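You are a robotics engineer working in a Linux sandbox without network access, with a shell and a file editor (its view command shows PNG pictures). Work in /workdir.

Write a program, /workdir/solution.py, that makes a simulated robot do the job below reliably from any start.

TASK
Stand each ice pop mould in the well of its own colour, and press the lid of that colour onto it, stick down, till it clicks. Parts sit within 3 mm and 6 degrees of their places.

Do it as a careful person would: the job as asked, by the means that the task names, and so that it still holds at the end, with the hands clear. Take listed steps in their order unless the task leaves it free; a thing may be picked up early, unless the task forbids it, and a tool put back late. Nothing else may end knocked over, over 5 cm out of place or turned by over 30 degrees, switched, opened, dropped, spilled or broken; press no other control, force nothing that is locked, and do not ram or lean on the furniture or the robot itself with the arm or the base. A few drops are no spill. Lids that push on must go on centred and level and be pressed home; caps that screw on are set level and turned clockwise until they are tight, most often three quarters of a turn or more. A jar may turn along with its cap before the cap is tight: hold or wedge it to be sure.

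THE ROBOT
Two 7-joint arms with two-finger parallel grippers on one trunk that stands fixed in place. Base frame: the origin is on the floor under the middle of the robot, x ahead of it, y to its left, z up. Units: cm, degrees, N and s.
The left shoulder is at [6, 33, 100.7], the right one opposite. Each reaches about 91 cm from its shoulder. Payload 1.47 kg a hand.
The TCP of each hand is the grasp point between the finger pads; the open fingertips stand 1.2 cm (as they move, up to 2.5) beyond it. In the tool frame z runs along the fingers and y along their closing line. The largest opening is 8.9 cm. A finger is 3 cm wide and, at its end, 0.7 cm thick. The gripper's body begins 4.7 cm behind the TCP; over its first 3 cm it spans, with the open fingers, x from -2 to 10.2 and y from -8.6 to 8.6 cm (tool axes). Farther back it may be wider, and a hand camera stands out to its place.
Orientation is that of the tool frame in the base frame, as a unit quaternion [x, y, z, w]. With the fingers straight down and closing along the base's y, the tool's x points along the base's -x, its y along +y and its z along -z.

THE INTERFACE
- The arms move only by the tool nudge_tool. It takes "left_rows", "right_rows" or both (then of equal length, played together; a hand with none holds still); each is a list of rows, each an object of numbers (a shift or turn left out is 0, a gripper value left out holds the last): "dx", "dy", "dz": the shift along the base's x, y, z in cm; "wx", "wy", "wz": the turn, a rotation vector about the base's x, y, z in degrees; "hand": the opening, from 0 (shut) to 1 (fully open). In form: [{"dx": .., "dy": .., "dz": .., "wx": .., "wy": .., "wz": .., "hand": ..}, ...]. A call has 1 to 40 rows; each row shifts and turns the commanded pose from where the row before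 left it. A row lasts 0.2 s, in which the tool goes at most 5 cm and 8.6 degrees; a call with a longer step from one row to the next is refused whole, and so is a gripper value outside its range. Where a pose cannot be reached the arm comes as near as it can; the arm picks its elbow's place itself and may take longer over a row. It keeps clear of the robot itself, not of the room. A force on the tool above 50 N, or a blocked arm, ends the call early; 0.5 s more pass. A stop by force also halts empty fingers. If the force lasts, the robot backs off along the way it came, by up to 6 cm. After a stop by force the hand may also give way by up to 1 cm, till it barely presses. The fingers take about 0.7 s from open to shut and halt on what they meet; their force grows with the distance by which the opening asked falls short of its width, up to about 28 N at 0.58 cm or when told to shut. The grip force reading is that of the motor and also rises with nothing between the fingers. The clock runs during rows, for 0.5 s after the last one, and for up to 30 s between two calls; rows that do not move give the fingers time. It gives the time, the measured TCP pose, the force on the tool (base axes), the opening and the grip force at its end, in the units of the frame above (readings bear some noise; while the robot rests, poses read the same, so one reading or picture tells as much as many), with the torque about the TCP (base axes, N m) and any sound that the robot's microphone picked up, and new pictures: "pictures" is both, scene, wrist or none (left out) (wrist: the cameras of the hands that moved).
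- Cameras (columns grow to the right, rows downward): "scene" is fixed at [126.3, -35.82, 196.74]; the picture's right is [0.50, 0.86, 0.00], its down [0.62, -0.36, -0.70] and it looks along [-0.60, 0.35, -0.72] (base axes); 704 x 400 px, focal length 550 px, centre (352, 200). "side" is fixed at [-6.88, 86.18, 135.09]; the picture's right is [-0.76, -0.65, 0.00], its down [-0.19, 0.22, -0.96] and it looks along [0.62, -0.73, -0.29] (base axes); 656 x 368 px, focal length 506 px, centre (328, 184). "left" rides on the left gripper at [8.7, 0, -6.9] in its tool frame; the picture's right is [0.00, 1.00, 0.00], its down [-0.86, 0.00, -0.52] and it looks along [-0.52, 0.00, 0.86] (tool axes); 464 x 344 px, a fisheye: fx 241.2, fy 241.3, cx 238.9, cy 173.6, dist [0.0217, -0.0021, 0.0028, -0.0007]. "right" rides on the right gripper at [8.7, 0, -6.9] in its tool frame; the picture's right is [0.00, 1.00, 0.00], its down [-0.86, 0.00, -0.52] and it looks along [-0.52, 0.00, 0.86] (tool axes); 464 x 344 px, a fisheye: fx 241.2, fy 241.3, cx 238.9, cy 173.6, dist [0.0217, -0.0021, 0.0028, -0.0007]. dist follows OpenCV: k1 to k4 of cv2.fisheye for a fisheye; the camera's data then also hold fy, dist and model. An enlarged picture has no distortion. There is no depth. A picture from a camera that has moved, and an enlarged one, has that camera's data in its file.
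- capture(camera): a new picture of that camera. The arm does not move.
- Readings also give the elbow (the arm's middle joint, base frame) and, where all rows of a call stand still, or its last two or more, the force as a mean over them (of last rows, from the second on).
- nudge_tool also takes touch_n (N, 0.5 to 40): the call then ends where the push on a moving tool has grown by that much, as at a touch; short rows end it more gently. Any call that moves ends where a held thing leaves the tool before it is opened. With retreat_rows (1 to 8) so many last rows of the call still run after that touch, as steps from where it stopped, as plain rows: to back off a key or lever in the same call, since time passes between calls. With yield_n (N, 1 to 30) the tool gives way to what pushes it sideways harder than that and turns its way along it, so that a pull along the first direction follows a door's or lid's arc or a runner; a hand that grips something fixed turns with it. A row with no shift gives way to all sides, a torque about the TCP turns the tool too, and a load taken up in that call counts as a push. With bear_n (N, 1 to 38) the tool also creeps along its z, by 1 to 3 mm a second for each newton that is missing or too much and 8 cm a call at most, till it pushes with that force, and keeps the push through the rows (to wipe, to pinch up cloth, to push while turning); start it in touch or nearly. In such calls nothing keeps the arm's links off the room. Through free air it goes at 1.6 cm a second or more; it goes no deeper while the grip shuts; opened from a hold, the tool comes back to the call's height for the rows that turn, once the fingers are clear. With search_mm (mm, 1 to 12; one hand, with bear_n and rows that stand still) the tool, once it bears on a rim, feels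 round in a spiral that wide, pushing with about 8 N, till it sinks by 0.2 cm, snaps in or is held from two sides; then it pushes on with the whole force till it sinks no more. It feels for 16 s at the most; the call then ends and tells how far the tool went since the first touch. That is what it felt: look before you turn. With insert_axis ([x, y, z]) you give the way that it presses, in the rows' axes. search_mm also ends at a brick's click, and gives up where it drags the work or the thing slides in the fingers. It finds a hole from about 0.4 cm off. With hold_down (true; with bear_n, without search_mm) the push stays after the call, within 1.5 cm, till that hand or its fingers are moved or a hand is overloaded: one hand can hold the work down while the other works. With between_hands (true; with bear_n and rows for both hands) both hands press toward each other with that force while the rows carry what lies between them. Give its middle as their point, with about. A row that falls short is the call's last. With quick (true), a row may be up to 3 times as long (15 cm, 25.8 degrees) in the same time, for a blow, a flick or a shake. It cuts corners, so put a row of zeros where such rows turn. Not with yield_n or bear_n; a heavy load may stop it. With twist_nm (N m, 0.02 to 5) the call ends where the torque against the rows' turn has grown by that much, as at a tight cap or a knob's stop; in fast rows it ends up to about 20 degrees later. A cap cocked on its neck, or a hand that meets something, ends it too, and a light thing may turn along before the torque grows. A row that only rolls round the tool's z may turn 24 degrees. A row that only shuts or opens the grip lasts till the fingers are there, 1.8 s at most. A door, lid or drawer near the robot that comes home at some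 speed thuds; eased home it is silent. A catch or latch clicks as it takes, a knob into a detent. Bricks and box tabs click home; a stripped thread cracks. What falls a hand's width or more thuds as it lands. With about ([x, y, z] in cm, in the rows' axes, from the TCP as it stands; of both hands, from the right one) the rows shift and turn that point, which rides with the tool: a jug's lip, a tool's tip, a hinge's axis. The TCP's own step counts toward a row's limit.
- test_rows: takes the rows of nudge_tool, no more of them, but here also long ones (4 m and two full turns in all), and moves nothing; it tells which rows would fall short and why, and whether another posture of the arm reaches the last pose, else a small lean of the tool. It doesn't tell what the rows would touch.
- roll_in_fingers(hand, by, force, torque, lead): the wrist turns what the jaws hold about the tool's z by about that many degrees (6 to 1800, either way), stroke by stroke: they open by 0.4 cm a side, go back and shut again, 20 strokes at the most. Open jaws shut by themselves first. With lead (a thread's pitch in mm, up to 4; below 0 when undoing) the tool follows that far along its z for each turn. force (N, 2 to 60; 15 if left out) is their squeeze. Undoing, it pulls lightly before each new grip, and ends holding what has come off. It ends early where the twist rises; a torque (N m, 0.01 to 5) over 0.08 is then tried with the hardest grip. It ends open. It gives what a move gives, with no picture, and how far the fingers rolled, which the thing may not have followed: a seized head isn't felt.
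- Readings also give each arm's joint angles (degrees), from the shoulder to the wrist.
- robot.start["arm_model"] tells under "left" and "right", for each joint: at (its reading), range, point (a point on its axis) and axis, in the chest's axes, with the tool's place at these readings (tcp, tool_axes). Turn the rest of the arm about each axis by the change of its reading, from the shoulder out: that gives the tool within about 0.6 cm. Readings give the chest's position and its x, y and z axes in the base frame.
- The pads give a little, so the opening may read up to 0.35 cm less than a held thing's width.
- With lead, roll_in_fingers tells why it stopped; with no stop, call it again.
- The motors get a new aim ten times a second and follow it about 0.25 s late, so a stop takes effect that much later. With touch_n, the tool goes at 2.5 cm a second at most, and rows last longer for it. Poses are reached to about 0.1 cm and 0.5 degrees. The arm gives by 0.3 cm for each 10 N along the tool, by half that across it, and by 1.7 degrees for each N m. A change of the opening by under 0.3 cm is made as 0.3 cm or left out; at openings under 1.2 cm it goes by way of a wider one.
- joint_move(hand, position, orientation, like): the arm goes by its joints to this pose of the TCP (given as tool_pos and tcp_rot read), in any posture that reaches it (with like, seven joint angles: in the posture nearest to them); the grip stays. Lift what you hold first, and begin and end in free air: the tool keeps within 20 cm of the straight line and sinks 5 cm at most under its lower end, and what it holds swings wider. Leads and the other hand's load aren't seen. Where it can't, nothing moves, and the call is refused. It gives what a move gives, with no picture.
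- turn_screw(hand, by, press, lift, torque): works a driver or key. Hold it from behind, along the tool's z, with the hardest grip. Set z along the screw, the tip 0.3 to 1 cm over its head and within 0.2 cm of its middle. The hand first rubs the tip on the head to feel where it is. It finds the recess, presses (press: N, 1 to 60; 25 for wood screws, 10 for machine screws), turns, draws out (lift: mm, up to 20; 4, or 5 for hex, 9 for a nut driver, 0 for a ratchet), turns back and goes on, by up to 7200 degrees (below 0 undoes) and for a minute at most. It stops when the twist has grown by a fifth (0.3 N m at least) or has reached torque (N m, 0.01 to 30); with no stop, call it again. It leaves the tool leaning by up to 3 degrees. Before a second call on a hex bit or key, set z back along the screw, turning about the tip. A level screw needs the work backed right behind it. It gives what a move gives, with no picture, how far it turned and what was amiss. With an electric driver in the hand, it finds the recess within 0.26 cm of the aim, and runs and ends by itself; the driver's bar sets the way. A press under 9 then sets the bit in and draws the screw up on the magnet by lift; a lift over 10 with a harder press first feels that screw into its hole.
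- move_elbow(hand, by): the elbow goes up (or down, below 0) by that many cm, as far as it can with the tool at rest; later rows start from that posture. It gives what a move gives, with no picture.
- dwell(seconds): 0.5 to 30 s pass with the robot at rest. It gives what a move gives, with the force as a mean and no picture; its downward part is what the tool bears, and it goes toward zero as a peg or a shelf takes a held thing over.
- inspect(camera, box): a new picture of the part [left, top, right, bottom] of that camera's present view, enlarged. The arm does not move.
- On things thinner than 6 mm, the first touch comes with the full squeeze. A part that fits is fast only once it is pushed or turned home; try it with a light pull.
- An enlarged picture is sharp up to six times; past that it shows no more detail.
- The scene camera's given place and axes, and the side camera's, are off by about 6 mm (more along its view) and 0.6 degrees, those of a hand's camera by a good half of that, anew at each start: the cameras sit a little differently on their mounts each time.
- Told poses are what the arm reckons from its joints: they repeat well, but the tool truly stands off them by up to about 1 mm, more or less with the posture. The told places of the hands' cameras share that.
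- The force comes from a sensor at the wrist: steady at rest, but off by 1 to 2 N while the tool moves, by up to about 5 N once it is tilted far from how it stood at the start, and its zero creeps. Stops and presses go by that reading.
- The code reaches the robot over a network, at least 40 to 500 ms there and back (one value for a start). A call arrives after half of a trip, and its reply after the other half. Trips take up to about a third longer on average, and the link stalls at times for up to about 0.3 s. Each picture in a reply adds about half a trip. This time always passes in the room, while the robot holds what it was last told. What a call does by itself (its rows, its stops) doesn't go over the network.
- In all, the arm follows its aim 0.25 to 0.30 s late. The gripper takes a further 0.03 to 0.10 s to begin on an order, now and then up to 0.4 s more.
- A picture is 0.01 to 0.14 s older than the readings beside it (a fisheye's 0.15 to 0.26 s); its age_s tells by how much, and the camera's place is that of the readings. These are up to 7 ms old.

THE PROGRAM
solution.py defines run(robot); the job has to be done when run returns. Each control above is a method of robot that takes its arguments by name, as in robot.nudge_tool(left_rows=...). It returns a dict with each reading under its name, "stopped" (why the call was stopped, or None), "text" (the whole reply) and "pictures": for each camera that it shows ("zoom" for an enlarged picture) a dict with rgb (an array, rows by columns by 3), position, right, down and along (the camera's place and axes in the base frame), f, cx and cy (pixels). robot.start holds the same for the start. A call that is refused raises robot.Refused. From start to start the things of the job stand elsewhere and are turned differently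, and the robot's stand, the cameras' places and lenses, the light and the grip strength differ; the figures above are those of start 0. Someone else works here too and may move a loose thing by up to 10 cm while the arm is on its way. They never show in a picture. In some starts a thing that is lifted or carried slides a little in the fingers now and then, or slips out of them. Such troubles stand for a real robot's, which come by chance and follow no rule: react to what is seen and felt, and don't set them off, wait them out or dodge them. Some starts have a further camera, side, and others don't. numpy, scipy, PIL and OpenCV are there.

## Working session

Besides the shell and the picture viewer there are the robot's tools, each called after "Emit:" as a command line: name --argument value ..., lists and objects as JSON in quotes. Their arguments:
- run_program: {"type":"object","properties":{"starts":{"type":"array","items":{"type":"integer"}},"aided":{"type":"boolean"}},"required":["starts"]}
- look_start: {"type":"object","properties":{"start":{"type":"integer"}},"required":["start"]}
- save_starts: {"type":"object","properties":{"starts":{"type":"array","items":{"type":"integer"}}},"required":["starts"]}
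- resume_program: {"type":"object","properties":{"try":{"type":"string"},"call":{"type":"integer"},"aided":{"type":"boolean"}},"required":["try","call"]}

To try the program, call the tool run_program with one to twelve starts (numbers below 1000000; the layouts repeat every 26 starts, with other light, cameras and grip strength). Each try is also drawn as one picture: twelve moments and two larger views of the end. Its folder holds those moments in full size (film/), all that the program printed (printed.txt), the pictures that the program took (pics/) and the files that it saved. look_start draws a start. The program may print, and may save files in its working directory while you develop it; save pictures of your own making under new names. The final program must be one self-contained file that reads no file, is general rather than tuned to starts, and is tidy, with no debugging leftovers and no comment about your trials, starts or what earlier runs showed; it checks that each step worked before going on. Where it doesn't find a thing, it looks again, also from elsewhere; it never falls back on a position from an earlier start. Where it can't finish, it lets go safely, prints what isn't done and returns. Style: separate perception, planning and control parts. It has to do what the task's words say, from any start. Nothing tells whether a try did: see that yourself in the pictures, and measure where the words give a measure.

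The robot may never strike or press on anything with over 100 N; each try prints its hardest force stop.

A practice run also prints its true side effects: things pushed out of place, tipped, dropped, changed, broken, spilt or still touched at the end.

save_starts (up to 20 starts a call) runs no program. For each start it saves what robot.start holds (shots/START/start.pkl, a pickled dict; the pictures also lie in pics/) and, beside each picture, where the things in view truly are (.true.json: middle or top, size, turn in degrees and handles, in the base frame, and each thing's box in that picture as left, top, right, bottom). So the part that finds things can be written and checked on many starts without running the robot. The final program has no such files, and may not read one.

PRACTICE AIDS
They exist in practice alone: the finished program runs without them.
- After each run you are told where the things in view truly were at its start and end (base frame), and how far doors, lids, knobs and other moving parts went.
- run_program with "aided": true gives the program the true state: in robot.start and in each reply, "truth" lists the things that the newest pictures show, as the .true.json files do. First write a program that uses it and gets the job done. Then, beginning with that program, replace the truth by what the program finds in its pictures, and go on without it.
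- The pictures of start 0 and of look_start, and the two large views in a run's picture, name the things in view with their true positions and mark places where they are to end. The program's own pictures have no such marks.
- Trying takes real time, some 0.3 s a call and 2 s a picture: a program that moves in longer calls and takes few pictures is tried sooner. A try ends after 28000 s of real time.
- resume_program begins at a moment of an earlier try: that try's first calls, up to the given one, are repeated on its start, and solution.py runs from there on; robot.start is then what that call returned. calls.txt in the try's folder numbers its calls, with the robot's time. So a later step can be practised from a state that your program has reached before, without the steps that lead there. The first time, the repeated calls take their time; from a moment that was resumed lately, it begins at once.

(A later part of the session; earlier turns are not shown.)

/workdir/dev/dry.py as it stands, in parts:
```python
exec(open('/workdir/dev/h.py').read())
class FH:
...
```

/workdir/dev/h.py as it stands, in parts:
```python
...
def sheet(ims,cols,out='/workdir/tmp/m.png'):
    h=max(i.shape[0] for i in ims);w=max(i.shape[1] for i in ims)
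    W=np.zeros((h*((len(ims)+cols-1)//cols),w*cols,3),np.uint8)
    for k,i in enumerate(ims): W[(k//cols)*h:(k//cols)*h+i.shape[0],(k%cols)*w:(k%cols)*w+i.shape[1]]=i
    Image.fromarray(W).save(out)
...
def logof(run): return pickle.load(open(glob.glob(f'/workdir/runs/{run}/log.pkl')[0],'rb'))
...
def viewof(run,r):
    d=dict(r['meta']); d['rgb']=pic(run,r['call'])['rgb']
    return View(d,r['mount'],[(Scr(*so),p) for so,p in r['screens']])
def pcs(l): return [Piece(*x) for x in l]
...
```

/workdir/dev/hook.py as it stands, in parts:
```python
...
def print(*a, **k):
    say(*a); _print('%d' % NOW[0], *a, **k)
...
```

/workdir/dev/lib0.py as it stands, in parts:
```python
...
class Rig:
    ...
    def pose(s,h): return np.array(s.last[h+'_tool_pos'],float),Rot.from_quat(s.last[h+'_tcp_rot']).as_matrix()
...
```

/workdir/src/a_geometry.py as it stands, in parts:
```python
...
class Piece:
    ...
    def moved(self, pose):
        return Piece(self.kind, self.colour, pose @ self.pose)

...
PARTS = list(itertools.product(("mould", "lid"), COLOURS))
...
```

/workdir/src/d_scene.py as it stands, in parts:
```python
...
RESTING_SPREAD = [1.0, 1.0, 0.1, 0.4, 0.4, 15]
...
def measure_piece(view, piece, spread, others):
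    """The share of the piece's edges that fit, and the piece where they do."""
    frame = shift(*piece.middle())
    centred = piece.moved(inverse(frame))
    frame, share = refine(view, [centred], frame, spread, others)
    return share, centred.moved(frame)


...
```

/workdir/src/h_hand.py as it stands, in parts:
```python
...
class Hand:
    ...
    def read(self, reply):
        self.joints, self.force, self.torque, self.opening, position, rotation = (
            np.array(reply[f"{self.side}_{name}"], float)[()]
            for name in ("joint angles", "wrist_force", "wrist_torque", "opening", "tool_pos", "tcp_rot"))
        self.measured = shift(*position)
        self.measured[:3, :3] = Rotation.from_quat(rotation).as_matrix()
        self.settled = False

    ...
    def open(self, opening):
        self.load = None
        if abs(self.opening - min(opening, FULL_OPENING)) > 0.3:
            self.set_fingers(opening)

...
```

```bash
cd /workdir && cat src/g_plan.py
```

```text
# =============================================================================
# Planning: grasps and the ways of the hands
# =============================================================================

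Grasp = namedtuple("Grasp", "cost pose width")  # the tool's pose in the part's frame
# A hand comes to the gate, where it looks, goes on to `above` and straight down to the work.
# From the height `near` over the work on it may touch something.
Visit = namedtuple("Visit", "cost posture gate above work near")
Handover = namedtuple("Handover", "cost posture gate taker_posture taker_gate grasp")
Fetch = namedtuple("Fetch", "cost hand grasp visit")
Drag = namedtuple("Drag", "hand grasp visit way")
Step = namedtuple("Step", "part plan relay")  # with `relay` the part's way has a stop on the table

PICK_PLAY, RELEASE_PLAY = 2.0, 0.55  # by how much the fingers are wider than the part
HANDOVER_BACK = 7.0                  # how far off the part the taker waits and looks, and the giver draws back
EXPOSURE_COST = 0.2                  # for each cm that a load is carried too near the table's edge


def grasp_family(cost, widths, tilts, height, depth=None):
    """Grasps across a part's sides and ends (widths), the tool tilted from the part's z.

    `height(reach)` is the TCP's place along z, given how far the fingertips reach along it.
    With `depth` the fingertips end that far beyond the part's axis, for a part that lies.
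    """
    for spin, tilt in itertools.product(range(0, 360, 90), {sign * tilt for tilt in tilts for sign in (1, -1)}):
        across_ends = spin % 180 > 0
        sine, cosine = np.sin(np.radians(tilt)), np.cos(np.radians(tilt))
        if widths[across_ends] is None or tilt == -180:
            continue
        offset = 0.0 if depth is None else np.sign(sine) * (depth - 2.45 * abs(sine) - 1.5 * abs(cosine))
        pose = turn(z=spin) @ shift(offset, 0, height(2.45 * abs(cosine) + 1.5 * abs(sine))) @ turn(y=tilt)
        yield Grasp(cost + 0.5 * across_ends + (2 * sine ** 2 if depth is None else 0.0), pose, widths[across_ends])


LEANS = np.array([0, 15, 28, 40])
# The grasps that suit the rack: a mould by its open end, a lid by its handle.
SEAT_GRASPS = {"mould": [*grasp_family(0.0, (2.76, 4.56), 180 - LEANS, lambda reach: MOULD_HEIGHT - 0.2)],
               "lid": [*grasp_family(0.0, (HANDLE_WIDTH, None), LEANS, lambda reach: CAP_BACK - 0.2 - reach),
                       *grasp_family(0.8, (None, 3.79), LEANS, lambda reach: CAP_BACK - 0.2 - reach)]}
# Those, the grasps by the other end, and the grasps for a part that has fallen over.
GRASPS = {
    "mould": [*SEAT_GRASPS["mould"],
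              *grasp_family(1.0, (2.3, 4.1), LEANS, lambda reach: 0.4),
              *grasp_family(0.5, (None, 4.25), (70, 90, 110), lambda reach: 3.2, depth=0.9),
              *grasp_family(1.0, (2.42, None), (70, 90, 110), lambda reach: 3.2, depth=1.7),
              *grasp_family(5.0, (2.7, 4.45), (135, 125), lambda reach: 7.3, depth=1.0)],
    "lid": [*SEAT_GRASPS["lid"],
            *grasp_family(0.0, (STICK_WIDTH, None), 180 - LEANS, lambda reach: LID_HEIGHT - 1.05),
            *grasp_family(1.0, (3.48, 5.27), (70, 90, 110), lambda reach: CAP_LIP - 0.3, depth=1.3),
            *grasp_family(1.0, (STICK_WIDTH, 1.38), (70, 100, 130), lambda reach: LID_HEIGHT - 1.6, depth=1.4),
            *grasp_family(2.0, (None, 1.38), (75,), lambda reach: LID_HEIGHT - 2.6, depth=0.7)],
}


def is_first(grasp):
    """True for one of each two grasps that differ only by half a turn of the part."""
    return grasp.pose[:2, 1].sum() > 0


def cheapest(plans):
    return min((plan for plan in plans if plan is not None), key=lambda plan: plan.cost, default=None)


def between(start, end, spacing=1.5):
    """Poses along the straight line from one pose to another."""
    step = step_between(start, end)
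    return [stepped(start, share * step) for share in np.linspace(0, 1, int(np.linalg.norm(step[:3]) / spacing) + 2)]


class RimSearch:
    """Guesses where a mould's mouth lies, from where its lid met the rim. Spots are in the lid's axes."""
    SPOTS = np.mgrid[-0.75:0.76:0.03, -0.75:0.76:0.03].transpose(1, 2, 0)

    def __init__(self):
        distance = np.linalg.norm(self.SPOTS, axis=2)
        self.odds = np.exp(-0.5 * (distance / 0.13) ** 2) + 0.04 * np.exp(-0.5 * (distance / 0.3) ** 2)
        self.aim, self.strays = np.zeros(2), [np.zeros(2)]

    def missed(self, spot, contact):
        """Aim anew after the lid stayed up at the spot; it has to go toward the side on which it touched."""
        offsets = self.SPOTS - spot
        self.odds *= 1 - 0.85 * np.exp(-(np.linalg.norm(offsets, axis=2) / 0.09) ** 4)
        self.odds *= np.exp(5 / (3 + len(self.strays)) * unit(offsets) @ unit(contact / [2.5, 1.0]))
        self.strays.append(spot - self.aim)
        likeliest = self.SPOTS.reshape(-1, 2)[cv2.GaussianBlur(self.odds, (0, 0), 1.3).argmax()]
        self.aim = likeliest - np.mean(self.strays, 0)


def load_of(part, grasp):
    """The part as the grasp holds it, in the tool's frame."""
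    return Piece(*part, inverse(grasp.pose))


class Planner:
    """Chooses hands, grasps and ways. It reads the hands' state, and moves nothing."""

    def __init__(self, scene, hands):
        self.scene, self.hands = scene, hands
        self.unlucky = []  # tool poses of steps that went wrong

    def blame(self, plan):
        visit = getattr(plan, "visit", plan)
        self.unlucky += [visit.gate, visit.work] if isinstance(visit, Visit) else [plan.gate]

    def doubts(self, tools):
        """The extra cost of tool poses that are much like unlucky ones; the third time they are given up."""
        count = sum(np.linalg.norm((tools - pose) * [10, 10, 10, 1], axis=(1, 2)) < 4 for pose in self.unlucky)
        return np.where(count < 3, 2.0 * count, np.inf)

    def other(self, hand):
        return self.hands[1 - self.hands.index(hand)]

    # ---- through free air ----

    def route(self, hand, pose, posture):
        """A clear way for the arm's joints to take the hand to the pose, as a list of (pose, posture), or None."""
        other = self.other(hand)
        extra = [hand_points(other.pose, other.opening)] + [apply(piece.pose, SURFACES[piece.kind])
                                                            for piece in other.carried()]
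        obstacles = Obstacles(self.scene, extra=np.concatenate(extra))
        best, least = None, np.inf
        for stops in self.detours(hand, pose, posture):
            corners = [hand.joints] + [stop[1] for stop in stops]
            legs = [hand.arm.sweep(start, end) for start, end in zip(corners, corners[1:])]
            if any(leg[:, 2, 3].min() < min(leg[0, 2, 3], leg[-1, 2, 3]) - 4.5 for leg in legs):
                continue
            tools = np.concatenate(legs)
            clearance = obstacles.headroom(tools, hand.opening, hand.load)
            exposure = np.zeros(1) if hand.load is None else self.scene.exposure(tools, hand.load)
            cost = 10 * max(1.4 - clearance, 0) + max(exposure.max() - exposure[[0, -1]].max() - 2, 0)
            if clearance > 0.5 and cost < least:
                best, least = stops, cost
            if least == 0:
                break
        return best

    @staticmethod
    def detours(hand, pose, posture):
        """Lists of stops that end at the pose: the direct way, then by stops higher up, then by stops nearer as well."""
        yield [(pose, posture)]
        for pull in (0, 5):
            vias = np.array([hand.pose, hand.arm.forward((hand.joints + posture) / 2)[0][0], pose])
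            vias[1, :3, 3] = (hand.pose[:3, 3] + pose[:3, 3]) / 2
            vias[:, :2, 3] += pull * unit(hand.arm.shoulder[:2] - vias[:, :2, 3])
            vias[:, 2, 3] += 6
            first, middle, last = ([stop] if strain < np.inf else [] for *stop, strain in zip(vias, *hand.arm.solve(vias)))
            for stops in filter(None, (middle, first, last, first + last, first + middle + last)):
                yield stops + [(pose, posture)]
        yield first + [hand.arm.parked] + last + [(pose, posture)]

    def viewpoints(self, hand, eyes, target):
        """Ways (cost, pose, posture) to look at the target from one of the eyes, the easiest first."""
        poses = []
        for eye in eyes:
            along = unit(np.subtract(target, eye))
            right = unit(np.cross(along, [1, 0, 0]))
            camera = shift(*eye)
            camera[:3, :3] = np.c_[right, np.cross(along, right), along]
            poses += [camera @ turn(z=roll) @ inverse(CAMERA) for roll in range(0, 360, 30)]
        postures, strains = hand.arm.solve(poses)
        costs = strains + np.abs(postures - hand.joints).max(1) / 300
        obstacles = Obstacles(self.scene)
        return [(costs[k], poses[k], postures[k]) for k in np.argsort(costs) if np.isfinite(costs[k])
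                and obstacles.headroom([poses[k] @ shift(z=2)], hand.opening, hand.load) > 2
                and (hand.load is None or self.scene.exposure(poses[k], hand.load) < 8)]

    def calibration_stops(self, hand, count=5):
        """Stops from which the camera sees the rack, turned as differently as can be."""
        middle = self.scene.rack[:3, 3]
        eyes = [middle + [x, y, 31] for x in (-22, -11, 0, 9) for y in (-22, -11, 0, 11, 22)]
        options = self.viewpoints(hand, eyes, middle)
        options = [option for option in options if option[0] < options[0][0] + 1.0]
        chosen = options[:1]
        while 0 < len(chosen) < count:
            chosen.append(max(options, key=lambda option: min(
                np.linalg.norm((option[1] @ CAMERA - taken[1] @ CAMERA)[:3, :3] * [1, 0, 3]) for taken in chosen)))
        return [option[1:] for option in sorted(chosen, key=lambda option: option[2][6])]

    # ---- down to the work ----

    def visit(self, hand, works, load, opening, around, socket=0.0, sight=None):
        """The best visit to one of the tool poses, with the load one way and open fingers the other.

        The load comes straight down from above the height `socket`. `sight` is a piece that
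        the camera should see from the gate.
        """
        ways, nears, fingers = [], [], corners_of(hand_boxes(opening))
        for work in works:
            if work[2, 2] > -0.5 or not hand.arm.may_reach(work):
                continue
            part, tips = load.moved(work).corners()[:, 2], apply(work, fingers)[:, 2].min()
            free = max(part.max() - tips, socket - part.min()) + 1.0
            full = max(around.ceiling(work) + 2.0 - min(part.min(), tips), free)
            inward, safe = unit(hand.arm.shoulder[:2] - work[:2, 3]), self.scene.to_safety(load.moved(work).middle())
            pulls = [6 * inward, 11 * inward] + [safe] * int(np.linalg.norm(safe) > 2)
            for pull, rise in [((0, 0), full), *itertools.product(pulls, (free, (free + full) / 2, full))]:
                ways.append((shift(*pull, full) @ work, shift(z=rise) @ work, work))
                nears.append(free)
        if not ways:
            return None
        postures, strains = hand.arm.solve(ways)
        postures, ways = postures.reshape(-1, 3, 7), np.array(ways)
        costs = (strains.reshape(-1, 3) @ [0.4, 0.4, 0.7] + np.abs(postures[:, 0] - hand.joints).max(1) / 600
                 + 0.03 * np.linalg.norm(ways[:, 0, :3, 3] - ways[:, 1, :3, 3], axis=1)
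                 + self.scene.exposure(ways[:, 0], load) * EXPOSURE_COST + self.doubts(ways[:, 0]) + self.doubts(ways[:, 2]))
        costs[np.abs(postures - postures[:, :1]).max((1, 2)) > 70] = np.inf
        best = None
        for k in np.argsort(costs):
            if costs[k] >= (np.inf if best is None else best.cost):
                break
            gate, above, work = ways[k]
            down, across = between(above, work), between(gate, above)
            brush = 0.0 if socket else 1.2  # a part on the table may lie against another
            tight = min(around.hand_clearance(down, opening), around.load_clearance(down, load) + brush)
            wide = around.passage(across, opening, load)
            if tight > (-0.15 if socket else 0.15) and wide > 0.7:
                cost = (costs[k] + 0.6 * max(1.0 - tight, 0) + 0.5 * max(1.8 - wide, 0)
                        + 0.3 * around.intrusion(ways[k], opening, load))
                if sight is not None:
                    cost += 3 * self.unseen(sight, gate, opening, load if socket else None)
                best = cheapest([best, Visit(cost, postures[k, 0], gate, above, work, nears[k])])
        return best

    def unseen(self, piece, tool, opening, load):
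        """The share of the piece's rim that the camera can't see from the tool pose."""
        rim, camera = apply(piece.pose, piece.solids[0].upper), tool @ CAMERA
        pieces = self.scene.pieces(but=[piece.part]) + ([] if load is None else [load.moved(tool)])
        covered = hidden(rim, camera[:3, 3], hand_screens(tool, opening) + solids_of(pieces), 0.2)
        return (covered | (unit(rim - camera[:3, 3]) @ camera[:3, 2] < 0.8)).mean()

    def seat_visit(self, hand, load, width):
        """A visit that brings the load to its place."""
        seat = self.scene.seat(load.part)
        works = [seat.pose @ turn(z=spin) @ inverse(load.pose) for spin in (0, 180)]
        around = Obstacles(self.scene, but=[load.part, ("well", load.colour), ("mould", load.colour), ("rack", None)])
        if load.kind == "mould":
            return self.visit(hand, works, load, width + RELEASE_PLAY, around, self.scene.table + WELL_HEIGHT)
        mould = self.scene.seat(("mould", load.colour))
        return self.visit(hand, works, load, width + RELEASE_PLAY, around, mould.corners()[:, 2].max(), mould)

    def free_spots(self, part, room):
        """Places on the table with that much room around them, those safe and handy for both arms first."""
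        outline = self.scene.zone[:, 0]
        grid = np.mgrid[outline[:, 0].min():outline[:, 0].max():2, outline[:, 1].min():outline[:, 1].max():2]
        points, spots = Obstacles(self.scene, but=[part]).points[:, :2], []
        grid = grid.reshape(2, -1).T
        costs = np.hypot(grid[:, 0], np.abs(grid[:, 1]) + 30) + 1.5 * np.linalg.norm(self.scene.to_safety(grid), axis=1)
        for spot in grid[np.argsort(costs)]:
            if (self.scene.within_zone(spot) > room / 2 and np.linalg.norm(points - spot, axis=1).min() > room
                    and all(np.linalg.norm(spot - taken) > 5 for taken in spots)):
                spots.append(spot)
        return spots

    def rest_visits(self, hand, load, width):
        """Visits that put the load down on a free spot, standing if it can be."""
        around = Obstacles(self.scene, but=[load.part])
        for rest, room in zip(RESTS[load.kind], (4.5, 6.5, 6.5)):
            for spot in self.free_spots(load.part, room)[:4]:
                bases = [shift(*spot, self.scene.table) @ turn(z=angle) @ rest for angle in range(0, 360, 30)]
                visits = [self.visit(hand, [base @ turn(z=spin) @ inverse(load.pose) for spin in (0, 180)],
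                                     load, width + PICK_PLAY, around) for base in bases]
                yield from sorted(filter(None, visits), key=lambda visit: visit.cost)[:4]

    def release_visit(self, hand):
        """A visit on which the hand is rid of its load, however that sits in the fingers, or None."""
        load, opening = hand.load, hand.opening + PICK_PLAY
        height = self.scene.table + max(load.corners()[:, 2].max(), finger_reach(hand.opening) + 0.5)
        visits = (self.visit(hand, [shift(*spot, height) @ turn(z=angle) @ turn(y=180) for angle in range(0, 360, 30)],
                             load, opening, Obstacles(self.scene))
                  for room in (7.0, 5.0, 3.0) for spot in self.free_spots(load.part, room))
        return next(filter(None, itertools.chain(self.rest_visits(hand, load, hand.opening), visits)), None)

    # ---- from hand to hand ----

    def handover(self, giver, load, width, grasp):
        """Where the giver should hold the part for the other hand to take it with the grasp."""
        taker, opening = self.other(giver), grasp.width + PICK_PLAY
        give, back = inverse(load.pose), shift(z=-HANDOVER_BACK)
        giver_points = np.concatenate([hand_points(tool, width + PICK_PLAY) for tool in (give, give @ back)])
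        takes = [take for take in (grasp.pose, turn(z=180) @ grasp.pose)
                 if min(distance_to_points(hand_boxes(opening), take, giver_points),
                        distance_to_points(hand_boxes(opening), take @ back, giver_points) - 1.0) > 0.6]
        if not takes:
            return None
        front = self.scene.zone[:, 0, 0].min()
        axis = 90 * np.sign(grasp.pose[2, 2] * taker.arm.shoulder[1])  # the taker's end points its way
        offers = np.array([shift(ahead, 0, self.scene.table + rise) @ turn(z=swing) @ turn(x=axis + tip) @ turn(z=roll)
                           for ahead, rise in ((front + 10, 22), (front + 10, 26), (front + 3, 23))
                           for swing in (-25, 0, 25) for tip in (-25, 0, 25) for roll in range(0, 360, 45)])

        def ways(hand, tool):
            """For each offer the tool's poses at the part and off it, their postures and the strain."""
            poses = np.stack([offers @ tool, offers @ tool @ back], 1)
            postures, strains = hand.arm.solve(poses)
            return poses, postures.reshape(-1, 2, 7), strains.reshape(-1, 2).max(1)

        gives, postures, strains = ways(giver, give)
        obstacles, best = Obstacles(self.scene, but=[load.part]), None
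        for take in takes:
            poses, waits, taker_strains = ways(taker, take)
            turns = np.abs(postures[:, 0] - giver.joints).sum(1) + np.abs(waits[:, 1] - taker.arm.parked[1]).sum(1)
            costs = (strains + taker_strains + turns / 900 + self.doubts(gives[:, 0])
                     + 0.08 * (offers[:, 2, 3] - offers[:, 2, 3].min()) + self.scene.exposure(gives[:, 0], load) * EXPOSURE_COST)
            for k in np.argsort(costs):
                if costs[k] >= (np.inf if best is None else best.cost):
                    break
                if min(obstacles.headroom(gives[k], width + PICK_PLAY, load), obstacles.headroom(poses[k], opening)) > 2.5:
                    best = Handover(costs[k], postures[k, 0], gives[k, 0], waits[k, 1], poses[k, 1], grasp._replace(pose=take))
        return best

    # ---- whole ways of a part ----

    def seat_grasps(self, hand, part):
        """The grasps with which the hand could seat the part, each with the whole cost, best first."""
        visits = [(grasp, self.seat_visit(hand, load_of(part, grasp), grasp.width))
                  for grasp in filter(is_first, SEAT_GRASPS[part[0]])]
        return sorted((grasp._replace(cost=grasp.cost + visit.cost) for grasp, visit in visits if visit),
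                      key=lambda grasp: grasp.cost)

    def onward(self, hand, load, width, relays, takers):
        """The next step for a held part on a way with that many stops on the table, or None.

        `takers` holds for each hand its grasps for seating the part.
        """
        if relays:
            return next((visit for visit in self.rest_visits(hand, load, width)
                         if self.fetch(load.moved(visit.work), relays - 1, takers, tries=1)), None)
        plan = self.seat_visit(hand, load, width)
        for grasp in takers[self.other(hand)][:4]:
            if plan is None:
                plan = self.handover(hand, load, width, grasp)
                plan = plan and plan._replace(cost=plan.cost + grasp.cost)
        return plan

    def pass_on(self, hand, relays, takers):
        """A handover after which the held part has a way with that many stops on the table, or None."""
        for grasp in GRASPS[hand.load.kind]:
            if abs(grasp.pose[2, 2]) > 0.99 and is_first(grasp):
                plan = self.handover(hand, hand.load, hand.opening, grasp)
                if plan and self.onward(self.other(hand), load_of(hand.load.part, plan.grasp), grasp.width, relays, takers):
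                    return plan
        return None

    def fetch(self, piece, relays, takers, tries):
        """The best of so many picks that get the piece on a way with that many stops, or None."""
        around = Obstacles(self.scene, but=[piece.part])
        picks = []
        for hand, grasp in itertools.product(self.hands, GRASPS[piece.kind]):
            if relays or any(takers.values()):
                visit = self.visit(hand, [piece.pose @ grasp.pose], load_of(piece.part, grasp),
                                   grasp.width + PICK_PLAY, around, sight=piece)
                picks += [Fetch(grasp.cost + visit.cost, hand, grasp, visit)] if visit else []
        plans = []
        for pick in sorted(picks, key=lambda pick: pick.cost):
            step = self.onward(pick.hand, load_of(piece.part, pick.grasp), pick.grasp.width, relays, takers)
            plans += [pick._replace(cost=pick.cost + step.cost)] if step else []
            if len(plans) == tries:
                break
        return cheapest(plans)

    def make_room(self, part):
        """A step that draws a fallen part, with shut fingertips on its back, to where it has room; or None."""
        piece = self.scene.loose[part]
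        if abs(piece.pose[2, 2]) > 0.9:
            return None
        around, surface = Obstacles(self.scene, but=[piece.part]), apply(piece.pose, SURFACES[piece.kind])
        x, y, _ = apply(piece.pose, piece.solids[0].centre)
        back = shift(x, y, surface[np.linalg.norm(surface[:, :2] - [x, y], axis=1) < 1.5, 2].max())
        touches = []
        for hand, spin, lean in itertools.product(self.hands, range(0, 360, 30), (0, 20, -20)):
            work = back @ turn(z=spin) @ turn(y=180 + lean) @ shift(-1.5 * np.sign(lean), 0, -finger_reach(0.0))
            grasp = Grasp(abs(lean) / 40, inverse(piece.pose) @ work, 0.0)
            visit = self.visit(hand, [work], load_of(piece.part, grasp), 0.0, around, sight=piece)
            touches += [Fetch(grasp.cost + visit.cost, hand, grasp, visit)] if visit else []
        touches.sort(key=lambda touch: touch.cost)
        for room in (10.0, 8.0, 6.5):
            ways = [spot - piece.middle()[:2] for spot in self.free_spots(piece.part, room)]
            for way, (_, hand, grasp, visit) in itertools.product(sorted(ways, key=np.linalg.norm), touches[:8]):
                tools, load = between(visit.work, shift(*way) @ visit.work), load_of(piece.part, grasp)
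                if (3 < np.linalg.norm(way) < 25 and around.hand_clearance(tools, 0.0) > 0.15
                        and around.load_clearance(tools, load) > min(around.load_clearance(tools[:1], load), 0) - 0.3
                        and np.isfinite(hand.arm.solve([tools[-1], shift(z=8) @ tools[-1]])[1]).all()):
                    return Step(part, Drag(hand, grasp, visit, way), True)
        return None

    def next_step(self, parts):
        """The next step for the first of the parts that needs the fewest stops; None if none has a way."""
        holder = next((hand for hand in self.hands if hand.load is not None), None)
        for relays, part in itertools.product(range(3), parts):
            takers = {hand: self.seat_grasps(hand, part) for hand in self.hands}
            if holder is None:
                plan = self.fetch(self.scene.loose[part], relays, takers, tries=1 if relays else 8)
            else:
                plan = (self.onward(holder, holder.load, holder.opening, relays, takers)
                        or self.pass_on(holder, relays, takers))
            if plan is not None:
                return Step(part, plan, relays > 0)
        return None
```

```bash
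cd /workdir && cat dev/lg.sh; cat dev/h.py; ls runs | tail -30; grep -n "Setback" runs/021_start56/log.txt | head -40 | cut -c1-160
```

```text
#!/bin/bash
# lg.sh run from to : log between sim times, without the lines of standing parts
awk -v a=${2:-0} -v b=${3:-99999} '$1>=a && $1<=b' /workdir/runs/$1/log.txt | grep -v "axis \[ *-\?0\. *-\?0\. *1\. *\]" | sed 's/  */ /g; s/\[ /[/g' | cut -c1-${4:-190}
import glob,pickle,time,sys
exec(''.join(open(f).read() for f in sorted(glob.glob('/workdir/src/[a-z]_*.py'))))
from PIL import Image
np.set_printoptions(suppress=True,precision=2,linewidth=170)
def overlay(v,pieces,others=(),sc=1.5,reach=.1):
    im=cv2.resize(v.rgb,None,fx=sc,fy=sc,interpolation=cv2.INTER_CUBIC)
    for p in pieces:
        P,k,n=edge_points(v,p,list(pieces)+list(others))
        for q,kk in zip(v.project(P),k): cv2.circle(im,tuple(np.round((q+.5)*sc-.5).astype(int)),1,[(0,255,255),(255,255,255),(255,255,255),(0,255,0)][kk],-1)
    return im
def sheet(ims,cols,out='/workdir/tmp/m.png'):
    h=max(i.shape[0] for i in ims);w=max(i.shape[1] for i in ims)
    W=np.zeros((h*((len(ims)+cols-1)//cols),w*cols,3),np.uint8)
    for k,i in enumerate(ims): W[(k//cols)*h:(k//cols)*h+i.shape[0],(k%cols)*w:(k%cols)*w+i.shape[1]]=i
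    Image.fromarray(W).save(out)
def six(T): return np.r_[T[:3,3],Rotation.from_matrix(T[:3,:3]).as_rotvec(degrees=True)]
import json,os
def pic(run,call):
    f=sorted((f for f in glob.glob(f'/workdir/runs/{run}/pics/*.png') if not os.path.basename(f).startswith('000_')),key=lambda f:int(os.path.basename(f).split('_')[0]))[call]
    d=json.load(open(f[:-3]+'json')); d['rgb']=np.array(Image.open(f).convert('RGB')); return d
def logof(run): return pickle.load(open(glob.glob(f'/workdir/runs/{run}/log.pkl')[0],'rb'))
class Scr(Solid):
    def __init__(s,lo,up):
        Solid.__init__(s,(lo[:,0].max(),lo[:,1].max(),.05,lo[0,2]),(up[:,0].max(),up[:,1].max(),.05,up[0,2]))
def viewof(run,r):
    d=dict(r['meta']); d['rgb']=pic(run,r['call'])['rgb']
    return View(d,r['mount'],[(Scr(*so),p) for so,p in r['screens']])
def pcs(l): return [Piece(*x) for x in l]
PAL=np.array([(255,130,200),(40,80,255),(0,200,0),(255,255,0),(220,0,0),(120,90,60),(230,230,230),(0,0,0)],np.uint8)
def matched(v,pieces,others=(),reach=.12,sc=2,gamma=.6):
    im=cv2.resize((255*(v.rgb/255)**gamma).astype(np.uint8),None,fx=sc,fy=sc,interpolation=cv2.INTER_CUBIC)
    px=lambda q: tuple(np.round((q+.5)*sc-.5).astype(int))
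    for p in pieces:
        P,k,n=edge_points(v,p,list(pieces)+list(others))
        for q in v.project(P): cv2.circle(im,px(q),2,(255,0,0),-1)
        P,n,t,_=match_edges(v,p,list(pieces)+list(others),reach)
        for q,tt in zip(v.project(P),t): cv2.circle(im,px(q),2,(0,255,0),-1); cv2.line(im,px(q),px(tt),(255,255,0),1)
    return im
019_start32
019_start33
019_start34
019_start35
019_start36
019_start37
020_start16
020_start17
020_start18
020_start19
020_start38
020_start39
020_start40
020_start41
020_start42
020_start43
020_start44
020_start45
021_start52
021_start53
021_start54
021_start55
021_start56
021_start57
021_start58
021_start59
021_start60
021_start61
021_start62
021_start63
21: 108.4 c44 Setback: TEST drop of ('mould', 'green').
44: 196.3 c78 Setback: TEST drop of ('mould', 'red').
62: 249.9 c98 Setback: the green mould isn't seen where it was.
95: 400.9 c158 Setback: the red lid isn't seen where it was.
113: 471.5 c183 Setback: TEST drop of ('lid', 'red').
138: 558.1 c208 Setback: the red lid is no longer where it was.
157: 663.9 c245 Setback: the red lid is no longer where it was.
177: 772.1 c282 Setback: the red lid is no longer where it was.
196: 886.0 c319 Setback: the red lid is no longer where it was.
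215: 987.3 c356 Setback: the red lid is no longer where it was.
235:1088.3 c393 Setback: the red lid is no longer where it was.
254:1189.2 c430 Setback: the red lid is no longer where it was.
274:1288.1 c467 Setback: the red lid is no longer where it was.
293:1391.6 c504 Setback: the red lid is no longer where it was.
312:1497.6 c541 Setback: the red lid is no longer where it was.
332:1600.1 c578 Setback: the red lid is no longer where it was.
351:1708.0 c616 Setback: the red lid is no longer where it was.
371:1810.0 c652 Setback: the red lid is no longer where it was.
390:1911.5 c689 Setback: the red lid is no longer where it was.
409:2018.9 c727 Setback: the red lid is no longer where it was.
429:2117.3 c763 Setback: the red lid is no longer where it was.
448:2219.4 c801 Setback: the red lid isn't seen where it was.
471:2353.1 c850 Setback: the red lid is no longer where it was.
```

```bash
cd /workdir && dev/lg.sh 021_start56 380 780 | head -70; ls runs/021_start56/pics | wc -l; ls runs/021_start56; du -sh runs
```

```text
 381.0 c147 measure_load ('mould', 'red') p56 [0.05 0.07 0.09 0.94 -0.74 0.17] 0.79 n1 cpu 0.0
 381.0 c147 load [0.05 0.07 0.09 0.94 -0.74 0.17]
 381.0 c148 measure_rack ('well', 'pink') p57 [-0.05 -0.08 0.01 -0. -0. -0.08] 0.64 n5 cpu 0.7
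 386.5 c150 has_slid ('mould', 'red') p58 [0.01 0. -0.01 -0.04 0.04 0.16] 0.73 n1 cpu 0.0
 390.8 c151 feel left 0.48 off [0.07 0.01 0.48 0.1 0.13 -0.16]
 394.0 c154 measure_seated ('mould', 'red') p59 [0.02 0.08 -0.01 -0.06 -0.44 -0.24] 0.96 n1 cpu 0.0
 394.0 c154 PLAN ('lid', 'red') Fetch 1.86 right 0.44 [63.92 -17.6 98.63] [0.88 0.47 -0. ] [-0. -0. -1.] [58.12 -19.14 110.64] [15. 14. 0. 77. -0. 89. -13.] cpu 1.7
 400.9 c158 loose ('lid', 'red') p61 None 0.49 0.49 0.49 0.53 0.45 cpu 3.6
 400.9 c158 Setback: the red lid isn't seen where it was.
 426.1 c170 parts: missing [] seated [('mould', 'red')] cpu 13.4
 426.1 c170 ('mould', 'green') [75.19 -5.43 91.1 ] axis [-1. 0. 0.03] yaw -90
 426.1 c170 PLAN ('mould', 'green') Fetch 3.34 right 4.25 [72.06 -5.41 93.12] [0.95 -0. 0.31] [0.31 -0. -0.95] [66.52 -7.73 105.14] [25. 23. 0. 79. -9. 63. 28.] cpu 2.0
 447.5 c173 loose ('mould', 'green') p68 (array([70.79, -5.55, 91.45]), 'moved', array([-0.18, -0.16, 0.06]), 'turned 180', 'axis', array([1. , -0. , 0.03])) 0.45 0.45 0.45 0.53 0.41 0.42 cp
 447.5 c173 PLAN ('lid', 'red') Fetch 2.46 right 0.44 [63.65 -17.65 98.64] [0.75 0.47 0.47] [0.4 0.25 -0.88] [63.65 -17.65 110.64] [12. 3. 0. 101. 12. 51. -25.] cpu 1.7
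 455.4 c176 loose ('lid', 'red') p70 (array([63.86, -17.7 , 94.83]), 'moved', array([0.21, -0.05, -0.02]), 'turned 0', 'axis', array([0., 0., 1.])) 0.66 0.67 0.66 cpu 1.5
 464.2 c178 feel left 0.00 off [0. 0.03 0. 0.2 0.16 -0.01]
 465.5 c179 grip 0.44 of 0.44 [-0.3 0.5 1.3]
 470.1 c182 ! nudge_tool ['heard: thud'] None
 471.5 c183 Setback: TEST drop of ('lid', 'red').
 492.1 c195 parts: missing [] seated [('mould', 'red')] cpu 13.1
 492.1 c195 ('mould', 'green') [73.45 -5.91 91.11] axis [-0.93 0.37 0.03] yaw -112
 492.1 c195 ('lid', 'red') [69.11 -11.63 91.08] axis [-0.2 0.96 0.21] yaw -168
 492.1 c195 PLAN [('mould', 'green')] NoneType None cpu 4.6
 492.1 c195 PLAN [('lid', 'red')] NoneType None cpu 3.1
 492.1 c195 PLAN ('mould', 'green') Drag None cpu 0.9
 492.1 c195 PLAN ('lid', 'red') Drag ('right', array([67.24, -10.04, 95.41]), array([0.47, 0.81, 0.34]), array([0.17, 0.3 , -0.94]), array([-5.17, -6.69])) cpu 1.1
 519.8 c198 loose ('lid', 'red') p77 (array([68.11, -7.44, 92.19]), 'moved', array([-0.25, -0.27, 0.35]), 'turned 30', 'axis', array([-0.2 , 0.95, 0.24])) 0.37 0.38 0.37 0.16 0.27 0.17 0.29 
 519.8 c198 PLAN [('mould', 'green')] NoneType None cpu 4.3
 519.8 c198 PLAN [('lid', 'red')] NoneType None cpu 4.2
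 519.8 c198 PLAN ('mould', 'green') Drag None cpu 0.9
 519.8 c198 PLAN ('lid', 'red') Drag ('right', array([67. , -10.33, 96.26]), array([0.47, 0.81, 0.34]), array([0.17, 0.3 , -0.94]), array([-4.93, -6.42])) cpu 0.6
 540.6 c201 loose ('lid', 'red') p79 (array([68.12, -7.45, 92.17]), 'moved', array([0.01, -0.01, -0.02]), 'turned 0', 'axis', array([-0.2 , 0.95, 0.24])) 0.76 cpu 0.1
 547.0 c203 feel left 0.28 off [-0.01 0.07 0.27 0.05 0.07 0.13]
 548.5 c204 set_on F [-1.9 -0.4 5.2]
 551.6 c205 dragged [61.91 -16.68 95.4 -145.59 -84.14 -25.09] F [0. -0.5 1.6]
 553.3 c206 PLAN ('mould', 'green') Fetch 3.32 right 4.25 [70.54 -4.74 93.14] [0.88 -0.36 0.31] [0.29 -0.12 -0.95] [65.05 -7.15 105.14] [28. 24. 0. 75. -15. 69. 54.] cpu 1.5
 558.1 c208 Setback: the red lid is no longer where it was.
 605.8 c234 parts: missing [] seated [('mould', 'red')] cpu 27.4
 605.8 c234 ('mould', 'green') [73.93 -6.47 91.11] axis [-0.87 0.5 0.03] yaw -120
 605.8 c234 ('lid', 'red') [68.82 -12.14 91.08] axis [0. 0.98 0.21] yaw 180
 605.8 c234 PLAN [('lid', 'red')] NoneType None cpu 3.2
 605.8 c234 PLAN [('mould', 'green')] NoneType None cpu 4.4
 605.8 c234 PLAN ('lid', 'red') Drag ('right', array([67.7 , -10.47, 95.41]), array([0.47, 0.81, 0.34]), array([0.17, 0.3 , -0.94]), array([-5.63, -6.36])) cpu 0.7
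 639.7 c237 loose ('lid', 'red') p93 (array([68.85, -7.7 , 91.85]), 'moved', array([0.03, -0.2 , 0.02]), 'turned 1', 'axis', array([0.01, 0.97, 0.22])) 0.68 0.71 0.68 0.11 0.41 0.21 0.30 0.1
 653.5 c240 feel left 0.96 off [0.03 0.03 0.96 -0.09 -0.24 0.02]
 654.9 c241 set_on F [-1. -0.2 5.8]
 658.1 c242 dragged [62.01 -17.15 95.2 -145.16 -82.51 -25.98] F [-0.4 -0.2 1.3]
 659.8 c243 PLAN ('lid', 'red') Fetch 3.21 right 5.27 [63.22 -15.14 93.05] [0.01 0.97 0.22] [0. 0.22 -0.97] [63.22 -15.14 105.07] [12. 22. 0. 76. 13. 79. -79.] cpu 2.5
 663.9 c245 Setback: the red lid is no longer where it was.
 713.6 c271 parts: missing [] seated [('mould', 'red')] cpu 26.6
 713.6 c271 ('mould', 'green') [73.93 -6.47 91.11] axis [-0.87 0.5 0.03] yaw -120
 713.6 c271 ('lid', 'red') [68.82 -12.14 91.08] axis [0. 0.98 0.21] yaw 180
 713.6 c271 PLAN [('mould', 'green')] NoneType None cpu 4.2
 713.6 c271 PLAN [('lid', 'red')] NoneType None cpu 2.9
 713.6 c271 PLAN ('mould', 'green') Drag None cpu 0.9
 713.6 c271 PLAN ('lid', 'red') Drag ('right', array([67.7 , -10.47, 95.41]), array([0.47, 0.81, 0.34]), array([0.17, 0.3 , -0.94]), array([-5.63, -6.36])) cpu 0.6
 746.8 c274 loose ('lid', 'red') p107 (array([68.85, -7.7 , 91.87]), 'moved', array([0.03, -0.2 , 0.04]), 'turned 1', 'axis', array([0.01, 0.98, 0.22])) 0.70 0.71 0.70 0.11 0.40 0.21 0.30 0.
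 760.4 c277 feel left 0.91 off [-0.01 0.01 0.91 0.16 0.13 0.1 ]
 762.0 c278 set_on F [-1.6 -1. 6.1]
 765.2 c279 dragged [62.06 -17.07 95.25 -145.45 -82.58 -25.66] F [-0.4 0. 1.5]
 766.9 c280 PLAN ('mould', 'green') Fetch 5.56 right 4.25 [71.21 -4.91 93.14] [0.82 -0.48 0.31] [0.27 -0.15 -0.95] [61.11 -9.26 105.14] [29. 16. 0. 86. -16. 69. 64.] cpu 1.7
 772.1 c282 Setback: the red lid is no longer where it was.
2286
calls.txt
film
film.png
log.txt
pics
printed.txt
solution.py
3.3G	runs
```

```bash
cd /workdir && for s in 53 54 55 57 58 59 60 61 63; do echo "== $s"; grep "Setback" runs/021_start$s/log.txt | head -30 | cut -c1-130 | awk '{ $2=""; print }' | sed 's/Setback: //' | head -22; done
```

```text
== 53
104.2  TEST drop of ('mould', 'blue').
161.5  TEST drop of ('mould', 'green').
303.0  TEST drop of ('lid', 'blue').
354.2  TEST drop of ('lid', 'green').
== 54
93.2  TEST drop of ('mould', 'pink').
165.9  TEST drop of ('mould', 'yellow').
310.4  TEST drop of ('lid', 'pink').
== 55
90.8  TEST drop of ('mould', 'pink').
153.1  TEST drop of ('mould', 'red').
311.3  TEST drop of ('lid', 'pink').
== 57
96.7  TEST drop of ('mould', 'pink').
183.9  TEST drop of ('mould', 'green').
297.7  TEST drop of ('lid', 'pink').
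341.1  the pink lid isn't seen where it was.
415.9  the pink lid is no longer where it was.
4135.6  the right hand stopped 0.8 cm and 1 degrees short.
4215.4  the green mould is no longer where it was.
9875.8  the right hand stopped 0.8 cm and 0 degrees short.
== 58
88.5  TEST drop of ('mould', 'green').
141.9  TEST drop of ('mould', 'yellow').
303.9  TEST drop of ('lid', 'green').
349.0  TEST drop of ('lid', 'yellow').
== 59
107.3  TEST drop of ('mould', 'pink').
164.7  TEST drop of ('mould', 'green').
297.5  TEST drop of ('lid', 'pink').
343.3  the pink lid isn't seen where it was.
740.5  the fingers met something on their way to the green mould.
790.6  the fingers met something on their way to the green mould.
844.2  the fingers met something on their way to the green mould.
982.1  the fingertips didn't come down on the green mould.
1117.3  the left hand has no clear way.
1185.6  TEST drop of ('lid', 'green').
== 60
90.9  TEST drop of ('mould', 'green').
149.3  TEST drop of ('mould', 'yellow').
275.9  TEST drop of ('lid', 'green').
325.4  the green lid is no longer where it was.
361.2  the green lid isn't seen where it was.
444.7  TEST drop of ('lid', 'yellow').
== 61
96.1  TEST drop of ('mould', 'pink').
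151.8  TEST drop of ('mould', 'green').
267.3  TEST drop of ('lid', 'green').
336.9  the green lid slipped out of the right hand.
383.1  the green lid isn't seen where it was.
479.9  the fingers shut to 0.0 cm on the green lid.
981.6  the blue mould slipped out of the right hand.
1117.8  TEST drop of ('lid', 'pink').
== 63
117.8  TEST drop of ('mould', 'pink').
301.0  TEST drop of ('lid', 'pink').
```

```bash
cd /workdir && cat > tmp/v.py <<'E'
exec(open('/workdir/dev/h.py').read())
ims=[]
for a in sys.argv[2:]:
    r,ks=a.split(':')
    fs=sorted((f for f in glob.glob(f'/workdir/runs/{r}/pics/*.png') if not os.path.basename(f).startswith('000_')),key=lambda f:int(os.path.basename(f).split('_')[0]))
    for k in ks.split(','):
        im=np.array(Image.open(fs[int(k)]).convert('RGB')); s=460/max(im.shape[:2]); im=cv2.resize(im,None,fx=s,fy=s,interpolation=cv2.INTER_AREA)
        cv2.putText(im,r[-2:]+':'+k,(4,16),0,.55,(255,255,255),2); ims.append(im)
sheet(ims,int(sys.argv[1]))
E
OMP_NUM_THREADS=1 python tmp/v.py 3 021_start56:61,68,77,79,92,93
```

```text
(no output)
```

View /workdir/tmp/m.png

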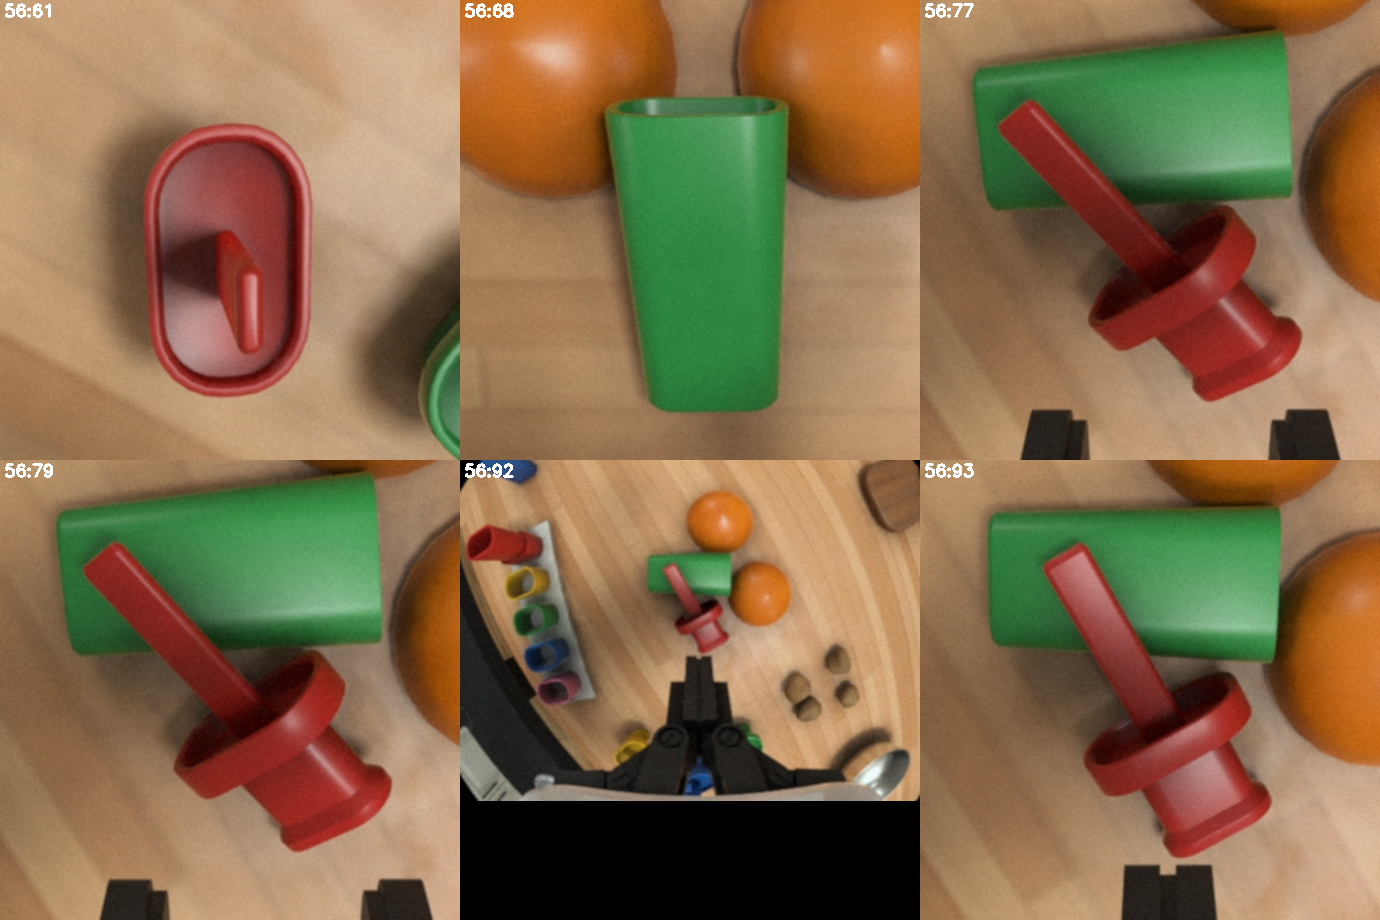

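```bash
cd /workdir && cat tmp/t3.py; grep -h "loose (" runs/021_start*/log.txt | grep "axis', array(\[ *-\?0\. *, *-\?0\. *, *1\. *\])" | awk '{for(i=1;i<=NF;i++) if($i ~ /\]\)\)$/){print $4,$5,$(i+1); break}}' | awk '{k=$1" "$2; n[k]++; s[k]+=$3; if(!(k in m)||$3<m[k])m[k]=$3} END{for(k in n) print k,n[k],s[k]/n[k],m[k]}' | sort; grep -h "measure_loose (" runs/020_start*/log.txt | head -3
```

```text
exec(open('/workdir/dev/h.py').read())
if os.environ.get('V'): exec(open(os.environ['V']).read())
ims=[]
for a in sys.argv[1:]:
    run,k=a.split(':'); run=run if '_' in run else '018_start'+run; k=int(k)
    r=[r for r in logof(run) if r['what']=='measure' and r['views'][0]['call']==k][0]
    v=viewof(run,r['views'][0]); s=480/v.size[0]; B=pcs(r['body']); O=pcs(r['others'])
    pose,share=refine(v,B,r['pose'],r['spread'],O); print(a,six(inverse(r['pose'])@pose),'%.2f'%share,'was',six(inverse(r['pose'])@r['result'][0]),'%.2f'%r['result'][1])
    ims.append(matched(v,placed(B,pose),O,reach=.12,sc=s))
sheet(ims,4)
('lid', 'blue') 3 0.613333 0.32
('lid', 'green') 7 0.751429 0.70
('lid', 'pink') 4 0.7175 0.58
('lid', 'red') 2 0.64 0.62
('lid', 'yellow') 4 0.815 0.73
('mould', 'blue') 1029 0.833188 0.63
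('mould', 'green') 647 0.861947 0.69
('mould', 'pink') 661 0.863661 0.75
('mould', 'red') 5 0.882 0.82
('mould', 'yellow') 2 0.905 0.89
  75.4 c37     measure_loose ('mould', 'pink') p16 [-0.03 -0.17  0.04 -0.01  0.17 -1.22] 0.86 n1 cpu 0.0
 100.4 c54     measure_loose ('mould', 'blue') p23 [-0.02 -0.17  0.05  0.04  0.04 -6.81] 0.94 n1 cpu 0.0
 127.6 c72     measure_loose ('mould', 'green') p30 [-0.01 -0.1   0.04  0.02  0.03  2.91] 0.82 n1 cpu 0.0
```

```bash
cd /workdir && grep -n "def measure_loose" -A22 bak/src06/d_scene.py; grep -n "MEASURED\b.*=\|^RESTING\|^LOOSE\|_SPREAD =" bak/src06/d_scene.py; cat > tmp/r1.py <<'E'
exec(open('/workdir/dev/h.py').read())
if os.environ.get('V'): exec(open(os.environ['V']).read())
res=[]
for run in sorted(glob.glob('/workdir/runs/020_*')+glob.glob('/workdir/runs/018_*')):
    run=os.path.basename(run)
    try: L=logof(run)
    except Exception: continue
    seen=set()
    for r in L:
        if r['what']=='measure' and r['by']=='measure_loose' and r['views'][0]['call'] not in seen:
            seen.add(r['views'][0]['call'])
            v=viewof(run,r['views'][0]); B=pcs(r['body']); O=pcs(r['others']); p=B[0].moved(r['pose'])
            if abs(p.pose[2,2])<.9: continue
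            share,f=measure_piece(v,p,RESTING_SPREAD,O)
            res.append((p.part,share,run,r['views'][0]['call'],r['result'][1]))
pickle.dump(res,open('/workdir/tmp/r1.pkl','wb'))
for part in PARTS:
    x=sorted(r[1:] for r in res if r[0]==part); print(part,len(x),'mean %.2f'%np.mean([a[0] for a in x]),[('%.2f'%a[0],a[1][-2:],a[2],'%.2f'%a[3]) for a in x[:3]])
E
time OMP_NUM_THREADS=1 python tmp/r1.py
```

```text
134:    def measure_loose(self, view, part):
135-        """Correct a loose part's pose; returns whether it was seen."""
136-        piece = self.loose[part]
137-        frame = shift(*piece.middle())
138-        standing = piece.pose[2, 2] > 0.99
139-        spread = [1.0, 1.0, 0.1, 0.3, 0.3, 15] if standing else [1.0, 1.0, 0.25, 8, 8, 15]
140-        body = [piece.moved(inverse(frame))]
141-        frame, share = refine(view, body, frame, spread, self.pieces(but=[part]))
142-        if share > CLEAR:
143-            self.loose[part] = body[0].moved(frame)
144-        return share > CLEAR
145-
146-    def measure_rack(self, view, others):
147-        """Correct the rack's pose; returns whether it was seen."""
148-        body = [piece for piece in self.rack_body() if piece.kind != "lid"]
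149-        others = others + self.pieces(but=[piece.part for piece in body])
150-        pose, share = refine(view, body, self.rack, RACK_SPREAD, others)
151-        if share > MEASURED:
152-            self.rack = pose
153-        return share > MEASURED
154-
155-    def measure_seated(self, view, part, others):
156-        """The pose of a part that is in its place, or None."""
9:MEASURED, CLEAR, SURE = 0.4, 0.5, 0.7
10:RACK_SPREAD = [0.4, 0.4, 0.03, 0.02, 0.02, 1.0]
11:LOAD_SPREAD = [0.5, 0.1, 0.5, 1.5, 8, 2.5]  # a held part moves mostly in the plane of the pads
12:UNTURNED_SPREAD = [0.5, 0.05, 0.5, 0.2, 0.2, 1.0]
('mould', 'pink') 24 mean 0.90 [('0.79', 't1', 16, '0.77'), ('0.86', '42', 16, '0.86'), ('0.86', '16', 16, '0.86')]
('mould', 'blue') 26 mean 0.88 [('0.82', '18', 23, '0.82'), ('0.82', 't2', 23, '0.76'), ('0.84', 't1', 23, '0.83')]
('mould', 'green') 25 mean 0.88 [('0.79', '10', 78, '0.77'), ('0.82', '16', 30, '0.82'), ('0.82', '42', 30, '0.82')]
('mould', 'yellow') 25 mean 0.94 [('0.86', '19', 54, '0.85'), ('0.87', '43', 37, '0.87'), ('0.88', '17', 37, '0.89')]
('mould', 'red') 25 mean 0.84 [('0.67', '38', 44, '0.65'), ('0.71', '38', 82, '0.73'), ('0.72', '16', 44, '0.72')]
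('lid', 'pink') 26 mean 0.76 [('0.65', '43', 51, '0.65'), ('0.66', 't1', 67, '0.66'), ('0.70', '40', 51, '0.69')]
('lid', 'blue') 25 mean 0.70 [('0.65', '45', 59, '0.65'), ('0.65', '19', 68, '0.65'), ('0.66', '39', 61, '0.65')]
('lid', 'green') 23 mean 0.76 [('0.67', '43', 67, '0.67'), ('0.69', '40', 67, '0.69'), ('0.70', '17', 67, '0.70')]
('lid', 'yellow') 25 mean 0.70 [('0.64', '42', 75, '0.63'), ('0.66', '44', 75, '0.66'), ('0.66', '17', 75, '0.66')]
('lid', 'red') 29 mean 0.66 [('0.52', '45', 95, '0.52'), ('0.59', 't3', 99, '0.59'), ('0.60', 't4', 83, '0.60')]
real	0m56.910s
user	0m54.958s
sys	0m0.700s
```

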